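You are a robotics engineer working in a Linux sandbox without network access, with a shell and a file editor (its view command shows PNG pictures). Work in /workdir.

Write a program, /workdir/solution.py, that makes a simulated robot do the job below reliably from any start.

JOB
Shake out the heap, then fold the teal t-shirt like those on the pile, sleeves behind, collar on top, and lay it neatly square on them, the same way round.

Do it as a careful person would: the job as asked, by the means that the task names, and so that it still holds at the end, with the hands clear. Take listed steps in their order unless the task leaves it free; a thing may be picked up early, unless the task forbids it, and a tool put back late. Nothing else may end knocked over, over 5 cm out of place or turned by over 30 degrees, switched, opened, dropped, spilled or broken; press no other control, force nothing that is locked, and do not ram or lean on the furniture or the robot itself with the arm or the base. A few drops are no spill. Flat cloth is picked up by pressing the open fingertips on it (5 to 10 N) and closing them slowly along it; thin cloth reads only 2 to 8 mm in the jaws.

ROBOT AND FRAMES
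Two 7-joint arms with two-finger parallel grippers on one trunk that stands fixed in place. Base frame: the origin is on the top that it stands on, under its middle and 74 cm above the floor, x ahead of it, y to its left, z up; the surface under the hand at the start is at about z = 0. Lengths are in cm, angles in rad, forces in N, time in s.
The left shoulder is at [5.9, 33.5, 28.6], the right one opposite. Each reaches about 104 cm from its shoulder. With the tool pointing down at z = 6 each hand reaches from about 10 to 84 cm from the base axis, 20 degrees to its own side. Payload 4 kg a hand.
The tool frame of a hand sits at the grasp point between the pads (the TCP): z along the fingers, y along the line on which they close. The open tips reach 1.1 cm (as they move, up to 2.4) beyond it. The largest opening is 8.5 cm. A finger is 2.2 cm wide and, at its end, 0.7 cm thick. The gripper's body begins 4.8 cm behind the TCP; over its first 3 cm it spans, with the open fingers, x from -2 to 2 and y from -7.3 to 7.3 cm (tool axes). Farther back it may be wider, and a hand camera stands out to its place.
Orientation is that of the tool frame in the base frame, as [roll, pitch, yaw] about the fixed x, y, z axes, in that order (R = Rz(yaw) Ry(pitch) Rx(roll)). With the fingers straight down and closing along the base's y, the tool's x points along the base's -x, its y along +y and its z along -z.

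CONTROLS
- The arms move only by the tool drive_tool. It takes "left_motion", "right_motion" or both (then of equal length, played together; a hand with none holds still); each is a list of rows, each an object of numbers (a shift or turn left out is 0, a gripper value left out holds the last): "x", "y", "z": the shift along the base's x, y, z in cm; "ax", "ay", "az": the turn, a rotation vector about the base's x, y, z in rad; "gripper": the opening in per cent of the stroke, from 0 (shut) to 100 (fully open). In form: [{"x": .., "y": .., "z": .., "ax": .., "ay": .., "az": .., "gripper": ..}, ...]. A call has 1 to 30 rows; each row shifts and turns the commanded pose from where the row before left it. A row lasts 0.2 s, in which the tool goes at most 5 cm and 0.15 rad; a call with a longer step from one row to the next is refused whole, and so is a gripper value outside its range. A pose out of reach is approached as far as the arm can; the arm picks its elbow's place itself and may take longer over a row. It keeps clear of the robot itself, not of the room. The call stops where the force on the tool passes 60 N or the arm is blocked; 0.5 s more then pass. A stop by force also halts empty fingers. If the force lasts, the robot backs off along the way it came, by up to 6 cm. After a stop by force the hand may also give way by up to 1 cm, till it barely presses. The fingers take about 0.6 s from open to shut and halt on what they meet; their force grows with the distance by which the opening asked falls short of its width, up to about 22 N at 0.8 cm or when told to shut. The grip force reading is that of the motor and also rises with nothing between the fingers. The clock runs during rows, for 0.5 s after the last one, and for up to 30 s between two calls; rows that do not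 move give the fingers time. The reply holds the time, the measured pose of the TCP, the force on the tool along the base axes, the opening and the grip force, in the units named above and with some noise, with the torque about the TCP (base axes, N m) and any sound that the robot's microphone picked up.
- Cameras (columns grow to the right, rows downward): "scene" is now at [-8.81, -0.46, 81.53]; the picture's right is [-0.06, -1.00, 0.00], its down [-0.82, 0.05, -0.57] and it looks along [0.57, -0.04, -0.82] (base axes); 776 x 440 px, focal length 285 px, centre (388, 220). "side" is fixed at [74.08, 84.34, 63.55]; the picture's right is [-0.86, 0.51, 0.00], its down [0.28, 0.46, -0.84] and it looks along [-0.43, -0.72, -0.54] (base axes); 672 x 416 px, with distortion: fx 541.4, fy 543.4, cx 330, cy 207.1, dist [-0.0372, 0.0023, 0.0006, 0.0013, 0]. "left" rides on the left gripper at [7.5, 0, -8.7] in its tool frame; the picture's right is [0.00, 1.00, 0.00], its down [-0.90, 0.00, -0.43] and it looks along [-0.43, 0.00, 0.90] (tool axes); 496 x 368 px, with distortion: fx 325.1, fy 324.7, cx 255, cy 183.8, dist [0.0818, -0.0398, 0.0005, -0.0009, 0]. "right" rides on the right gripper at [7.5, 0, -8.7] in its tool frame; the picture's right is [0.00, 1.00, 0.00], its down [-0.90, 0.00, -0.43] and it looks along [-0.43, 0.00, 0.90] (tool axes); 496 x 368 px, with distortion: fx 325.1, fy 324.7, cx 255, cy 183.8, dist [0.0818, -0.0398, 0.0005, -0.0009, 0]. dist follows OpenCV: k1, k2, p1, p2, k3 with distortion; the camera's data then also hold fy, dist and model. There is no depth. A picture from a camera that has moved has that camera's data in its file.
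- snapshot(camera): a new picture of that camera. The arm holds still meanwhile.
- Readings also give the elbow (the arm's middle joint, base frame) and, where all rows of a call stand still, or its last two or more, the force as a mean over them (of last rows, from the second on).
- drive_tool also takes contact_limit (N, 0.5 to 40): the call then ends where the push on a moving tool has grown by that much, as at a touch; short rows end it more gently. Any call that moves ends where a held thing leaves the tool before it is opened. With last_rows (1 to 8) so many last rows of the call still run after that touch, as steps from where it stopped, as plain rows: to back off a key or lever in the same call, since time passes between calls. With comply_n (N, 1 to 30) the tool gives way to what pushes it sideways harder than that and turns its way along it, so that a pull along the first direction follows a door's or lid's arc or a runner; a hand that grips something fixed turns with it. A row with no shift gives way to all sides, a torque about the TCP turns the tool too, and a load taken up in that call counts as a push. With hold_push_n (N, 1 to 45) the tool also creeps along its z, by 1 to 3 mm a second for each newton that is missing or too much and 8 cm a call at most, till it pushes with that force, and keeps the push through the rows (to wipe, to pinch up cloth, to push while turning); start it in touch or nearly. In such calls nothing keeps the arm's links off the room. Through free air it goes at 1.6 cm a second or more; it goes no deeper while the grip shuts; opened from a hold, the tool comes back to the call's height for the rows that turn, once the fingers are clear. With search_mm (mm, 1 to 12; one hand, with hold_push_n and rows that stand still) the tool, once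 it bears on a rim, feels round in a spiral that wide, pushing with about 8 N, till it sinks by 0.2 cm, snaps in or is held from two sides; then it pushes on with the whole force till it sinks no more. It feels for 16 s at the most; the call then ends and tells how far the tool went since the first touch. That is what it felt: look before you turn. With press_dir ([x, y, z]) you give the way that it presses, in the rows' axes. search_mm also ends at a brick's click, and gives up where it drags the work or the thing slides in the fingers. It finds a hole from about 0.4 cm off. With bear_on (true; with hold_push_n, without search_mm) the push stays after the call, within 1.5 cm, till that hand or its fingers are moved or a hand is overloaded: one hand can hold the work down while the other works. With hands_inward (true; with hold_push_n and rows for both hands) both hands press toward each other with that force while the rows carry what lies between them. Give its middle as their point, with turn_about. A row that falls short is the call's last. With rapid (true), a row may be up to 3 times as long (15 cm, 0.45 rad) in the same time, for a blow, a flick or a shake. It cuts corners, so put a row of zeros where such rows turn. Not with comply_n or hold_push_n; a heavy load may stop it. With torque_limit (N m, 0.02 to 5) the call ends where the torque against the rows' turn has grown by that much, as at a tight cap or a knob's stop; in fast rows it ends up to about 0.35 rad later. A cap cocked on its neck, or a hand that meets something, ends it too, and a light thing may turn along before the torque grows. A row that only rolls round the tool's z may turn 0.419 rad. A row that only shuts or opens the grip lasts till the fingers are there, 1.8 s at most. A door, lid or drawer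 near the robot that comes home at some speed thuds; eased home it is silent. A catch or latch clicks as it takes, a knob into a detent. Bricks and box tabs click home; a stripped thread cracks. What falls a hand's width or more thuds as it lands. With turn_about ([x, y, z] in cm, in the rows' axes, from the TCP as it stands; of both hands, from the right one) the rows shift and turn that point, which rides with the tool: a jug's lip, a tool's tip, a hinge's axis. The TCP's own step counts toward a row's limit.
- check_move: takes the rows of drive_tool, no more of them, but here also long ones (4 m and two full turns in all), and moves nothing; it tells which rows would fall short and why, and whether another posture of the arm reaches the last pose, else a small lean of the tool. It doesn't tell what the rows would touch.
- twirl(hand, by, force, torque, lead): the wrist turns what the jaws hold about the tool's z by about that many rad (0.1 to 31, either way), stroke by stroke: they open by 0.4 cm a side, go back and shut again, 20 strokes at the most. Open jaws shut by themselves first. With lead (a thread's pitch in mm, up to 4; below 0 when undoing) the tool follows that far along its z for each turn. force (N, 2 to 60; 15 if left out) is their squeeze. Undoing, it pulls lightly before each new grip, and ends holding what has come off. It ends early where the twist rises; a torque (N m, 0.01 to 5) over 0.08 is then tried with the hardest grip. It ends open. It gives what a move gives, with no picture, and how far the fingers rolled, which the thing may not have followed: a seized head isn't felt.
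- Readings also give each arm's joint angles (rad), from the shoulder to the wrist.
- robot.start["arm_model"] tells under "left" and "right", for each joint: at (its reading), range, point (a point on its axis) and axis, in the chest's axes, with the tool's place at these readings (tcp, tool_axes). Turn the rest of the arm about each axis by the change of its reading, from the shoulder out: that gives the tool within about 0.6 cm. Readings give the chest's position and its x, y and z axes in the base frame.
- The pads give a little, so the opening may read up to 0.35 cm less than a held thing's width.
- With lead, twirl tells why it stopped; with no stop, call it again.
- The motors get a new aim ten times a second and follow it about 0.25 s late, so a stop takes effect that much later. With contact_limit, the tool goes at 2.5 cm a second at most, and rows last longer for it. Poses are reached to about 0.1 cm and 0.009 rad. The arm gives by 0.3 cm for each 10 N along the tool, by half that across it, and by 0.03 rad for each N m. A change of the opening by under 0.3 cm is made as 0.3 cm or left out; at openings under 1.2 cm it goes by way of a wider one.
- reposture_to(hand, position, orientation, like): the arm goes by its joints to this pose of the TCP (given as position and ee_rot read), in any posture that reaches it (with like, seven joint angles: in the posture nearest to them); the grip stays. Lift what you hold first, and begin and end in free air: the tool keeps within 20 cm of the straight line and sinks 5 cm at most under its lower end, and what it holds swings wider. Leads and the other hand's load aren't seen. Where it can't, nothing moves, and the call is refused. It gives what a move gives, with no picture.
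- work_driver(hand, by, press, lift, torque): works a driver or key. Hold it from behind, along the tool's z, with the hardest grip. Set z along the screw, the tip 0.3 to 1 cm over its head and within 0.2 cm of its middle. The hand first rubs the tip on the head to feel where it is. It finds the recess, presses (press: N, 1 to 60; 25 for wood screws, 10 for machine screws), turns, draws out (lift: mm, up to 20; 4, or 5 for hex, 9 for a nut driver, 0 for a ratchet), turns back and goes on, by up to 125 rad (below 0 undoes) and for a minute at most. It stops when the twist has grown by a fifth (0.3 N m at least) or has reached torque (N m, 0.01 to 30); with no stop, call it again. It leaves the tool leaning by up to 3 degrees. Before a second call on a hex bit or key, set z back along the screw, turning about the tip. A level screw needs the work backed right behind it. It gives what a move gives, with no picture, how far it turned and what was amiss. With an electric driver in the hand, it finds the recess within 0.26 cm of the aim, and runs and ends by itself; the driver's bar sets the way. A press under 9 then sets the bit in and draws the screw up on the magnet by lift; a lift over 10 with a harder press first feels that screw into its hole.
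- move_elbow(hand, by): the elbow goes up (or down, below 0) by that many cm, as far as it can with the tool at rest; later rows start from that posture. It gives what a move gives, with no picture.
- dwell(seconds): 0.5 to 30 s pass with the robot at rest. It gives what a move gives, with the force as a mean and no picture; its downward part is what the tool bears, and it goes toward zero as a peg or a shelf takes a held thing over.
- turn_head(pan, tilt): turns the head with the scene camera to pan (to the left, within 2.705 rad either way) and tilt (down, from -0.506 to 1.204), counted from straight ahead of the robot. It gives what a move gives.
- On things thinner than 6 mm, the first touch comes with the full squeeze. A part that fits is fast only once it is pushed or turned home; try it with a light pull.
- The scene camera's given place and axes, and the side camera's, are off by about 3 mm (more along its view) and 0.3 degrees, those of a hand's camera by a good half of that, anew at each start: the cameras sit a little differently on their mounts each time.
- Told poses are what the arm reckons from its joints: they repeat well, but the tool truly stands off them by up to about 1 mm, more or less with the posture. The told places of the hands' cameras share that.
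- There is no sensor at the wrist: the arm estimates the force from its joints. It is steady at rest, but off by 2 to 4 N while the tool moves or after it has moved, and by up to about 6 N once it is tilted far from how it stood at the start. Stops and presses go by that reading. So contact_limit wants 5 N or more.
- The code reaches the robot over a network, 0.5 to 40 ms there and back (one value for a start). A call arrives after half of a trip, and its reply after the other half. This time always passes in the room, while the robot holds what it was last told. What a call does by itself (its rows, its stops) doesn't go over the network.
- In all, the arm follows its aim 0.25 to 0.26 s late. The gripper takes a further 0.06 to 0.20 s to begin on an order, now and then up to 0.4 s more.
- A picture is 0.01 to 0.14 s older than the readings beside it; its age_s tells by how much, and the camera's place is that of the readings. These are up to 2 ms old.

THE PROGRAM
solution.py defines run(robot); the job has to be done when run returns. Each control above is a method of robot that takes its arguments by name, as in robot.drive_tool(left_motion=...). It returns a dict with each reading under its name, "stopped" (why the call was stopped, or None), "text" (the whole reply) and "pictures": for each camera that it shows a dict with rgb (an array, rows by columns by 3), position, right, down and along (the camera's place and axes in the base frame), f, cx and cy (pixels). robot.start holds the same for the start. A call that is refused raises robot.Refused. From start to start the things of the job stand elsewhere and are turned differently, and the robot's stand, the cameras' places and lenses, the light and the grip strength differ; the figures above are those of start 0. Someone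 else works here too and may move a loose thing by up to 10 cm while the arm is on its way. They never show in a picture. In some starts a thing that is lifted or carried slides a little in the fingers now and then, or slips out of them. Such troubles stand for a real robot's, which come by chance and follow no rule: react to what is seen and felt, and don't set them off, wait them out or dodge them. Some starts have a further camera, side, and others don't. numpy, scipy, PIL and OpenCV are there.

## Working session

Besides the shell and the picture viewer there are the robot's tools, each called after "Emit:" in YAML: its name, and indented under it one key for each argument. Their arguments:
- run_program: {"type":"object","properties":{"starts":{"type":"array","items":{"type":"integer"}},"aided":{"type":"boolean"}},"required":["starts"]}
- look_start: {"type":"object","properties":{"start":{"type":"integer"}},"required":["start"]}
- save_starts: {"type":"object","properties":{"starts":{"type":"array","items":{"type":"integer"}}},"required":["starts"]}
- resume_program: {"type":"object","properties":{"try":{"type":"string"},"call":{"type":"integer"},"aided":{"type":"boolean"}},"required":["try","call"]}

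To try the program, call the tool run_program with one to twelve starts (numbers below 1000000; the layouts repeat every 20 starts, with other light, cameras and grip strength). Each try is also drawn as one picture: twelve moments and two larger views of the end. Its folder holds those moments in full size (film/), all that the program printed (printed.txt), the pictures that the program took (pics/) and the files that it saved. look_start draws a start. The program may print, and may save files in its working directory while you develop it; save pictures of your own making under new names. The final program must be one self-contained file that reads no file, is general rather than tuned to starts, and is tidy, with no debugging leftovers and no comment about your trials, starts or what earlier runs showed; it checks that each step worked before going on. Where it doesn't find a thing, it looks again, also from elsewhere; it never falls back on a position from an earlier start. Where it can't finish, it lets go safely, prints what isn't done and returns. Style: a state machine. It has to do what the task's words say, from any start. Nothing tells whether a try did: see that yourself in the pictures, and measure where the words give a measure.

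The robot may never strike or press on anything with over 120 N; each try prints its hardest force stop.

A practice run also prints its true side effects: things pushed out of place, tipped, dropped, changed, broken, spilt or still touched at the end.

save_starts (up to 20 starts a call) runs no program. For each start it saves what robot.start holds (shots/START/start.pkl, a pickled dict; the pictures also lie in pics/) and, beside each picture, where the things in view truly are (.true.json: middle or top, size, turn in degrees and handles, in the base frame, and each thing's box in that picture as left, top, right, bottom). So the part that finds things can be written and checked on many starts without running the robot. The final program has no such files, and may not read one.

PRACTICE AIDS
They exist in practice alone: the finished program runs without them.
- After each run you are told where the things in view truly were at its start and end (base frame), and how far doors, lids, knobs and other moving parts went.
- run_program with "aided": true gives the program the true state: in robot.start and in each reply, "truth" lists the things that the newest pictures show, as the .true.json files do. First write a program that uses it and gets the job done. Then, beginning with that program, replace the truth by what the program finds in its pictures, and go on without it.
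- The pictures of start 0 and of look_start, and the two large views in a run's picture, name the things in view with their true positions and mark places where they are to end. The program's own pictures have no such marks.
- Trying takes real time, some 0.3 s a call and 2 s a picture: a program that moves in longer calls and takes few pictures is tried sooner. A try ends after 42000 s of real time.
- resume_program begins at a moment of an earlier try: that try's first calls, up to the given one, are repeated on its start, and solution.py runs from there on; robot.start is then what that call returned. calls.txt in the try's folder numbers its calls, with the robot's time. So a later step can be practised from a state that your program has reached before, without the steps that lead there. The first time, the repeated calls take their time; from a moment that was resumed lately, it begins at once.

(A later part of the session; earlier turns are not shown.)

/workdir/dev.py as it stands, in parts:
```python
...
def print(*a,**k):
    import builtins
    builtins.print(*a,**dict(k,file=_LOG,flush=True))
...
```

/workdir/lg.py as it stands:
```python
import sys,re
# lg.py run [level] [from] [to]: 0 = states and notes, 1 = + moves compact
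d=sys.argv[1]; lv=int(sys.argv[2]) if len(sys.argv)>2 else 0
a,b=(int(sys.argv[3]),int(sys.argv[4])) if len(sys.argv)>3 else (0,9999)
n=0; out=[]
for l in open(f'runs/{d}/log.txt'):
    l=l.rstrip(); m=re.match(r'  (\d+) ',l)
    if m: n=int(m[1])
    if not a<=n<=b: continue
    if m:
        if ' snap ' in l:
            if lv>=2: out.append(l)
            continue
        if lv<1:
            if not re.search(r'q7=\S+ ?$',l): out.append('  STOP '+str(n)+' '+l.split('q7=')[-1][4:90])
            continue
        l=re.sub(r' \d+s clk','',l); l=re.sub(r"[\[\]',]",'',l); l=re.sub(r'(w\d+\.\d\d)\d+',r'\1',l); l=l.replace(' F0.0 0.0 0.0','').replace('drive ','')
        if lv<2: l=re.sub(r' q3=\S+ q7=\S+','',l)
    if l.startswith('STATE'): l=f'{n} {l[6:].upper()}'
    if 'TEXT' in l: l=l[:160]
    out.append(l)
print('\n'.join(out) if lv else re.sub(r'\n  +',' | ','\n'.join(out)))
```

View /workdir/v/a.png

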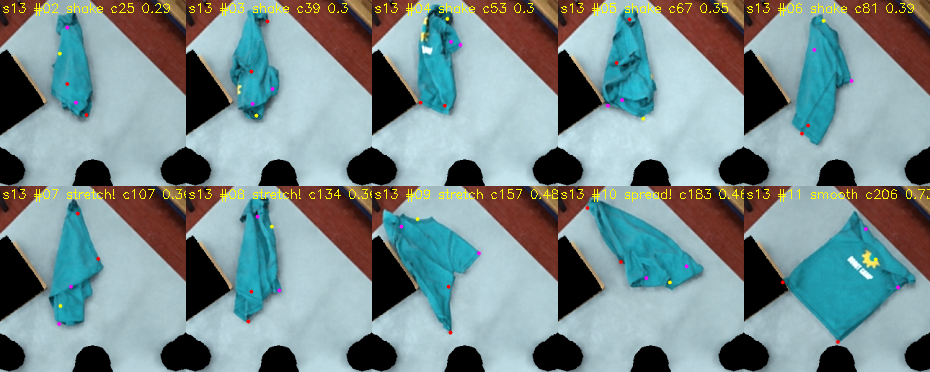

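```bash
cd /workdir; python3 - <<'EOF'
import glob,re
for d in sorted(glob.glob('runs/01[035]_start*')+glob.glob('runs/008_start*')):
    if d.endswith('start6'): continue
    out=[];st=None
    for l in open(d+'/log.txt'):
        if l.startswith('STATE'):
            n=l.split()[1]
            if n not in('inspect','survey','let_go'): out.append({'smooth':'H','spread':'S','shake':'sh','stretch':'STR'}.get(n,n[:6]))
            if n.startswith('fold'): break
            st=n
        m=re.search(r'shirt area (\d+) long (\S+)',l)
        if m and out: out[-1]+=f'({float(m[2]):.0f},{int(m[1])//10})'
        if 'holds no' in l: out[-1]+='!'
    print(d[5:].replace('start',''),' '.join(out))
EOF
```

```text
008_0 sh(43,46) sh(52,66) STR(54,53) sh(51,54) STR
008_1 sh(44,52) sh(56,65) STR
008_10 sh(48,51) STR(55,133) S(55,147) S(55,159) S
008_11 sh(50,66) STR(55,128) S(56,162) fold_s
008_12 sh(45,54) sh
008_2 sh(41,59) sh(53,57) STR(55,63) sh(50,66) STR
008_3 sh(30,43) sh(50,69) STR(50,62) sh(48,63) STR(54,100) S
008_4 sh(50,65) STR(52,114) S(54,137) sh(52,76) STR(56,117) S
008_5 sh(51,59) STR(51,66) sh(53,69) STR(54,66) sh(52,64) STR
008_7 sh(34,45) sh(52,62) STR(56,139) S(55,154) sh(53,80) STR
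008_8 sh(45,55) sh(54,66) STR
008_9 sh(48,56) STR(51,95) sh(50,68) STR(50,63) sh(51,66) STR
010_1 sh(42,48) sh(52,66) STR(54,66) sh(53,71) STR(57,96) S(53,139) S(52,141)
010_13 sh!(25,34) sh(49,60) STR(55,127) S(55,146) S(54,160) H(55,163) H(56,164) S(52,144) S(57,162)
010_14 sh(47,54) STR(50,107) S(51,106) S(52,144) sh(52,64) STR(54,105) S!(53,105)
010_15 sh!(25,34) sh(50,74) STR(55,126) S(54,146) S(51,144) H(55,152) H(54,155) S(53,159) S(51,155) S(51,151)
010_16 sh(46,60) sh(50,66) STR(55,92) S(54,164) pull(55,170)(53,161) pull(56,169)!(54,162) pull(56,168)(54,158) H(54,156) H(55,163)
010_17 sh!(26,35) sh(49,63) STR(53,127) S(55,152) H(55,155) H(55,162) S(57,171) H!(56,169) S!(56,168) S(55,175) fold_f
010_18 sh(49,59) STR(55,58) sh(54,79) STR(57,102) S(52,150) S(53,159) S(54,157) S(54,144)
010_2 sh(48,57) STR(49,90) S(54,148) H(54,154) sh(41,59) sh(46,69) sh(48,74) STR(50,68)
010_3 sh!(22,26) sh(35,52) sh(51,75) STR(53,86) S(55,127) S(53,156) S(53,157) S(53,151)
010_4 sh!(25,34) sh(47,57) STR(51,124) S(55,154) H(54,162) H(56,166) S(56,165) H(55,165) H(54,165)
010_5 sh!(26,35) sh(49,53) STR(54,108) S(55,151) H!(54,150) S!(54,78) sh!(54,78) sh(53,74) STR(57,118) S(54,72)
010_7 sh(56,79) STR(59,115) S(55,157) S(57,172) H(55,156) H(55,167) S(56,171) H(55,154)
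013_0 sh(44,62) sh(51,69) STR(55,117) S(53,151) H!(53,151) fold_f
013_1 sh(46,53) sh(55,64) STR(56,111) S(56,161) H(56,165) fold_f
013_10 sh(50,51) STR(55,124) H(52,153) H(52,148) H(52,147) S(55,160) fold_f
013_11 sh!(26,35) sh!(26,35) sh(50,60) STR(54,129) H(56,169) fold_f
013_12 sh(44,60) sh(49,58) STR(54,80) S(54,149) H(54,163) fold_f
013_2 sh(45,51) sh(52,65) STR(55,97) H(52,129) sh(49,67) STR(50,93) sh!(50,93) S(53,157) fold_f
013_3 sh(32,47) sh(49,55) STR(55,131) H
013_4 sh!(25,34) sh!(25,34) sh(49,58) STR(56,123) H(53,156) sh!(53,156) sh(54,66) STR(56,98) S(54,154)
013_5 sh(51,58) STR(55,132) H(54,163) fold_f
013_7 sh(33,45) sh(50,62) STR!(50,62) sh(52,71) STR(54,133) H(56,161) S(56,168) fold_f
013_8 sh(46,60) sh!(46,60) sh(46,59) sh!(46,58) sh(44,51) sh(48,54) STR(53,69) sh!(54,69) sh(52,60) STR(56,78)
013_9 sh(46,52) sh(51,53) sh(54,62) STR(56,92) H(54,149) S(54,164) fold_f
015_13 sh(43,49) sh(44,53) sh(45,55) sh(44,63) sh(52,71) STR!(51,64) STR!(50,63) STR(55,85) S!(54,82) H(53,136)
015_14 sh(41,61) sh(56,72) STR(59,110) S(55,153) S(54,163) H(54,163) fold_f
015_15 sh(50,59) STR(52,112) H(56,169) fold_f
015_16 sh(36,64) sh(50,78) STR(56,112) S(54,146) H(53,158) fold_f
015_17 sh(49,53) STR(55,127) H(55,165) fold_f
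015_18 sh(46,63) sh(51,67) STR(53,63) sh(52,68) STR(58,105) S(55,158) H(25,29) sh(38,50) sh(50,58) STR(55,123)
015_19 sh(40,52) sh(55,55) STR(58,126) S!(56,65) STR(57,113) S!(55,70) STR(58,116) S(54,157)
015_2 sh(37,56) sh(52,65) STR(55,119) S(56,160) H(56,163) fold_f
015_3 sh(27,43) sh(49,60) STR(56,47) sh(41,58) sh(55,60) STR(54,96) S(56,156) H(56,161) H(56,166) fold_f
015_4 sh(49,52) STR(54,123) H(55,159) H(55,165) fold_f
015_8 sh(40,52) sh(50,57) STR(55,102) S(55,125) S(57,163) H(56,171) fold_f
```

```bash
cd /workdir; for s in 2 3 4 8 14 15 16 17; do echo s$s $(python3 lg.py 015_start$s 0 | grep -E "FOLD_FIRST|FOLD_SEC|FOLD_HALF|^[0-9]+ STACK" | grep -oE "frame \[[^]]*\] [-0-9.]+|ease [-0-9.]+|stacking [-0-9.]+|size \[[^]]*\]|fill [0-9.]+" | tr '\n' ' '); done; grep -h "flat?" runs/015_start*/log.txt; grep -h "  lay " runs/015_start*/log.txt | sort | uniq -c | sort -k3 -n | awk '{$1=$1};1' | tr '\n' ';'
```

```text
s2 frame [36.7, 1.4] 138.4 ease 6.4 frame [36.4, 1.0] 139.2 ease 3.3 frame [36.1, 0.7] 137.4 ease 1.4 frame [36.3, 1.0] 138.6 stacking 1.2 fill 99.7 size [20.6, 23.1] ease 1.4
s3 frame [38.0, 3.9] 126.7 ease 5.3 frame [38.2, 4.0] 127.9 ease 2.1 frame [37.7, 3.6] 126.6 ease 0.3 frame [38.3, 4.1] 126.8 stacking 1.2 fill 99.5 size [20.0, 23.1] ease 1.4
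s4 frame [35.1, 1.6] 130.7 ease 5.4 frame [34.8, 1.3] 131.8 ease 1.5 frame [34.7, 1.2] 130.2 ease 1.8 frame [34.8, 1.3] 130.7 stacking 1.2 fill 99.8 size [21.8, 23.2] ease 1.4
s8 frame [36.7, 3.2] 136.4 ease 5.6 frame [37.0, 3.5] 137.5 ease 3.2 frame [36.6, 3.1] 135.4 ease 0.1 frame [36.9, 3.4] 137.1 stacking 1.2 fill 99.6 size [20.6, 24.2] ease 1.4
s14 frame [35.2, -1.1] 131.1 ease 8.2 frame [35.1, -1.2] 132.9 ease 1.7 frame [35.0, -1.3] 131.4 ease 2.3 frame [35.3, -1.0] 134.2 stacking 1.2 fill 98.4 size [21.7, 22.9] ease 1.4
s15 frame [35.4, 1.9] 131.2 ease 4.7 frame [35.5, 2.0] 132.2 ease 1.4 frame [35.2, 1.7] 130.7 ease 2.1 frame [35.7, 2.1] 131.2 stacking 1.2 fill 99.0 size [21.4, 23.2] ease 1.4
s16 frame [34.8, -2.6] 131.0 ease 9.5 frame [35.6, -2.0] 131.0 ease 2.0 frame [35.4, -2.1] 130.4 ease 2.0 frame [35.5, -2.1] 131.0 stacking 1.2 fill 97.5 size [20.7, 23.2] ease 1.4
s17 frame [38.0, 3.1] 134.0 ease 6.9 frame [38.1, 3.3] 134.3 ease 2.7 frame [38.0, 3.1] 132.0 ease 2.0 frame [38.0, 3.1] 131.0 stacking 1.2 fill 98.3 size [22.0, 22.8] ease 1.4
  flat? False w 33.1 hem 1.2 [45.0, 45.3, 43.8, 43.0] cr 6.0 m [5.4, 3.2, -1.2, 1.3, 12.5]
  flat? True w 33.8 hem 0.5 [44.5, 44.9, 46.4, 45.3] cr 0.9 m [6.2, 1.5, 1.7, 1.2, 12.5]
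  flat? True w 34.5 hem 0.2 [45.6, 46.5, 47.8, 46.7] cr 0.0 m [6.0, -0.1, -0.0, 1.2, 12.1]
  flat? False w 32.9 hem 0.6 [41.5, 41.7, 39.7, 40.1] cr 3.6 m [5.2, 4.2, 0.9, 1.7, 3.8]
  flat? True w 33.9 hem 0.7 [44.9, 45.8, 46.0, 44.9] cr 1.0 m [2.1, 1.9, 3.5, 1.2, 11.0]
  flat? True w 34.8 hem 0.5 [44.4, 44.4, 46.3, 45.0] cr 0.8 m [7.7, 2.8, 1.5, 1.3, 12.7]
  flat? False w 30.3 hem 1.6 [44.0, 44.8, 45.3, 43.9] cr 0.4 m [2.2, 5.1, -0.1, 3.8, 3.0]
  flat? False w 32.8 hem 1.0 [43.7, 44.3, 44.2, 43.6] cr 1.3 m [3.8, 6.3, 1.8, 3.1, 3.7]
  flat? False w 33.0 hem 1.6 [44.6, 44.2, 43.8, 43.1] cr 2.4 m [7.5, 7.0, 3.2, 1.2, 3.3]
  flat? True w 34.5 hem 1.3 [45.3, 45.7, 45.5, 45.0] cr 0.3 m [4.5, 3.5, 2.3, 1.3, 11.8]
  flat? False w 30.6 hem 4.6 [43.6, 44.3, 43.3, 42.2] cr 3.4 m [4.3, 9.9, 2.0, 1.2, -0.0]
  flat? False w 33.6 hem 1.6 [45.3, 46.0, 44.4, 44.2] cr 0.5 m [5.0, 0.2, -1.6, 1.3, 12.5]
  flat? True w 34.1 hem 1.4 [45.7, 46.5, 45.5, 44.7] cr 0.0 m [6.6, 1.1, -0.8, 1.3, 12.8]
  flat? False w 34.5 hem 1.4 [43.9, 43.8, 43.9, 43.2] cr 0.9 m [1.4, 4.3, 1.1, 1.3, 2.4]
  flat? True w 33.8 hem 1.1 [44.9, 45.7, 47.0, 45.9] cr 0.0 m [3.2, -0.1, 2.6, 1.2, 10.9]
  flat? False w 32.4 hem 3.3 [43.7, 45.0, 43.7, 42.9] cr 7.1 m [3.9, 10.7, 3.5, 1.3, 1.9]
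  flat? True w 34.7 hem 0.6 [46.7, 47.3, 47.0, 45.9] cr 0.0 m [5.0, 2.4, 1.7, 1.3, 11.8]
1 lay -3.7 [39.0, -3.0] 220.0;1 lay -3.0 [35.0, -3.0] 130.0;1 lay -2.6 [37.0, -3.0] 130.0;1 lay -2.6 [37.0, 1.0] 130.0;2 lay -2.0 [39.0, 3.0] 125.0;1 lay -1.7 [37.0, -1.0] 130.0;1 lay -1.6 [37.0, 1.0] 130.0;1 lay -1.6 [39.0, 1.0] 135.0;1 lay -1.6 [41.0, 3.0] 130.0;1 lay -1.4 [39.0, 1.0] 135.0;1 lay -1.1 [39.0, 3.0] 135.0;1 lay -0.9 [37.0, 17.0] 120.0;1 lay -0.7 [33.0, 11.0] 135.0;1 lay -0.3 [33.0, 13.0] 135.0;1 lay -0.1 [33.0, 13.0] 135.0;1 lay -0.1 [39.0, -1.0] 210.0;1 lay 0.0 [33.0, 13.0] 135.0;8 lay 0.1 [33.0, 13.0] 135.0;3 lay 0.2 [33.0, 13.0] 135.0;1 lay 0.3 [33.0, 13.0] 135.0;1 lay 0.6 [39.0, 1.0] 210.0;1 lay 0.7 [37.0, 1.0] 210.0;1 lay 0.7 [39.0, 1.0] 210.0;1 lay 0.7 [39.0, 3.0] 130.0;1 lay 0.8 [39.0, 3.0] 130.0;1 lay 0.9 [37.0, 3.0] 210.0;1 lay 1.0 [37.0, 1.0] 210.0;1 lay 1.2 [37.0, 1.0] 210.0;
```

```bash
cd /workdir; grep -c "emblem off" runs/01[035]_start*/log.txt | grep -v ":0"; grep -n -B3 "emblem off \[" runs/01[035]_start*/log.txt | cut -c1-250 | grep -v "^--" | head -40
```

```text
runs/010_start16/log.txt:4
runs/013_start2/log.txt:10
runs/013_start3/log.txt:35
runs/015_start3/log.txt:10
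runs/015_start6/log.txt:18
runs/010_start16/log.txt-87-STATE inspect
runs/010_start16/log.txt-88-  80 5432s clk 160.0 drive 9 ['rapid'] l[42.0, 44.0, 30.3] w8.51 F[0.3, -0.6, -1.8] q3=0.5 q7=0.4 r[42.1, -43.9, 30.4] w8.51 F[-0.8, -0.9, 1.0] q3=0.9 q7=0.5 
runs/010_start16/log.txt-89-  81 snap left [[61.1, -12.7, 0.2], [35.7, -29.2, 0.5], [9.4, -2.2, 2.3], [50.7, 22.0, 0.2]] neck [23.0, 18.0, 0.2] open 0.92 top 2.6
runs/010_start16/log.txt:90:  emblem off [0.2, 1.3]
runs/010_start16/log.txt-104-STATE inspect
runs/010_start16/log.txt-105-  88 6039s clk 183.5 drive 10 ['rapid'] l[42.0, 44.0, 30.1] w8.51 F[1.1, -0.4, -0.9] q3=0.1 q7=0.3 r[41.9, -44.1, 30.0] w8.51 F[-2.1, 0.5, 1.2] q3=0.8 q7=0.5 
runs/010_start16/log.txt-106-  89 snap left [[60.8, -12.7, 0.2], [35.2, -28.9, 0.5], [9.2, -1.9, 2.3], [49.9, 23.3, 0.1]] neck [22.9, 18.6, 0.2] open 0.93 top 2.6
runs/010_start16/log.txt:107:  emblem off [0.2, 1.5]
runs/010_start16/log.txt-126-STATE inspect
runs/010_start16/log.txt-127-  104 6540s clk 211.3 drive 9 ['rapid'] l[41.9, 44.2, 30.4] w8.51 F[-0.7, -0.5, -0.8] q3=0.6 q7=0.4 r[41.9, -43.9, 30.4] w8.51 F[-2.0, -1.4, -0.6] q3=0.3 q7=0.4 
runs/010_start16/log.txt-128-  105 snap left [[58.1, -10.7, 0.2], [32.2, -26.3, 0.5], [6.3, 1.1, 2.2], [47.8, 25.9, 0.1]] neck [20.8, 22.1, 0.2] open 0.94 top 2.2
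runs/010_start16/log.txt:129:  emblem off [0.1, 4.3]
runs/010_start16/log.txt-155-STATE inspect
runs/010_start16/log.txt-156-  129 7447s clk 248.4 drive 10 ['rapid'] l[42.2, 44.0, 30.4] w8.51 F[-0.9, 0.0, -0.1] q3=0.8 q7=0.5 r[41.9, -44.1, 30.4] w8.51 F[-2.1, 1.3, -1.0] q3=0.5 q7=0.4 
runs/010_start16/log.txt-157-  130 snap left [[56.9, -14.9, 0.2], [29.8, -30.7, 0.7], [4.7, 0.2, 1.4], [43.3, 22.4, 0.9]] neck [19.5, 16.6, 0.2] open 0.9 top 3.5
runs/010_start16/log.txt:158:  emblem off [0.1, 4.3]
runs/013_start2/log.txt-11-STATE inspect
runs/013_start2/log.txt-12-  8 68s clk 15.4 drive 9 ['rapid'] l[42.0, 44.0, 30.4] w8.51 F[-0.1, -1.3, 0.5] q3=-0.5 q7=0.2 r[42.2, -43.9, 30.4] w8.51 F[-2.6, 0.3, 2.8] q3=0.6 q7=0.4 
runs/013_start2/log.txt-13-  9 snap left [[30.0, 0.2, 0.2], [34.0, 6.9, 0.1], [44.1, -0.2, 0.1], [26.5, 6.5, 0.4]] neck [46.1, 8.3, 0.2] open 0.17 top 12.7
runs/013_start2/log.txt:14:  emblem off [-0.8, -0.4]
runs/013_start2/log.txt-24-STATE inspect
runs/013_start2/log.txt-25-  21 1001s clk 40.7 drive 7 ['rapid'] l[42.0, 43.9, 30.4] w8.51 F[0.4, 0.1, -0.8] q3=-0.5 q7=0.2 r[42.0, -43.9, 30.7] w8.51 F[-1.3, -1.3, 1.1] q3=0.7 q7=0.5 
runs/013_start2/log.txt-26-  22 snap left [[35.0, -3.0, 0.2], [56.4, 11.1, 0.3], [53.6, 18.9, 0.5], [24.2, -5.6, 0.5]] neck [38.4, 4.1, 2.3] open 0.3 top 4.6
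runs/013_start2/log.txt:27:  emblem off [-0.8, -0.5]
runs/013_start2/log.txt-37-STATE inspect
runs/013_start2/log.txt-38-  34 1647s clk 65.5 drive 8 ['rapid'] l[41.9, 44.2, 30.5] w8.51 F[-0.7, -1.4, -2.1] q3=-0.3 q7=0.2 r[42.0, -43.9, 30.6] w8.51 F[0.0, 0.3, 2.2] q3=0.7 q7=0.5 
runs/013_start2/log.txt-39-  35 snap left [[40.9, 1.9, 2.1], [16.7, -6.5, 0.2], [50.1, 6.9, 1.1], [56.6, 13.1, 0.5]] neck [55.3, 16.1, 1.5] open 0.38 top 4.3
runs/013_start2/log.txt:40:  emblem off [-0.8, -0.4]
runs/013_start2/log.txt-55-STATE inspect
runs/013_start2/log.txt-56-  54 2938s clk 105.2 drive 9 ['rapid'] l[42.1, 44.0, 30.4] w8.51 F[-0.9, 0.5, -2.0] q3=0.0 q7=0.3 r[42.0, -44.1, 30.3] w8.51 F[-0.1, 0.4, 1.5] q3=0.7 q7=0.4 
runs/013_start2/log.txt-57-  55 snap left [[41.4, -12.5, 0.2], [13.1, -5.4, 0.6], [46.6, -4.0, 0.4], [60.5, 17.0, 0.8]] neck [52.3, 24.0, 0.6] open 0.55 top 2.9
runs/013_start2/log.txt:58:  emblem off [-0.9, -0.4]
runs/013_start2/log.txt-78-STATE inspect
runs/013_start2/log.txt-79-  75 4682s clk 147.7 drive 8 ['rapid'] l[42.0, 44.2, 30.4] w8.47 F[-1.0, 0.5, 0.0] q3=-0.1 q7=0.3 r[41.9, -44.0, 30.5] w8.51 F[0.0, 1.2, 1.2] q3=0.7 q7=0.4 
runs/013_start2/log.txt-80-  76 snap left [[66.7, 5.8, 1.9], [47.4, 28.5, 1.8], [26.6, 8.6, 0.3], [36.3, -16.2, 2.0]] neck [24.5, -8.8, 0.2] open 0.72 top 3.5
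runs/013_start2/log.txt:81:  emblem off [-0.9, -0.4]
runs/013_start2/log.txt-93-STATE inspect
runs/013_start2/log.txt-94-  88 5492s clk 175.2 drive 8 ['rapid'] l[41.9, 44.1, 30.5] w8.51 F[0.7, 0.9, -1.6] q3=0.6 q7=0.4 r[42.0, -44.0, 30.5] w8.51 F[-0.3, 0.9, 0.9] q3=0.7 q7=0.4 
runs/013_start2/log.txt-95-  89 snap left [[58.0, 8.4, 0.8], [58.0, 7.8, 1.8], [32.3, 8.0, 2.8], [36.3, -1.9, 0.1]] neck [21.1, -0.5, 3.7] open 0.38 top 4.8
runs/013_start2/log.txt:96:  emblem off [-0.9, -0.4]
```

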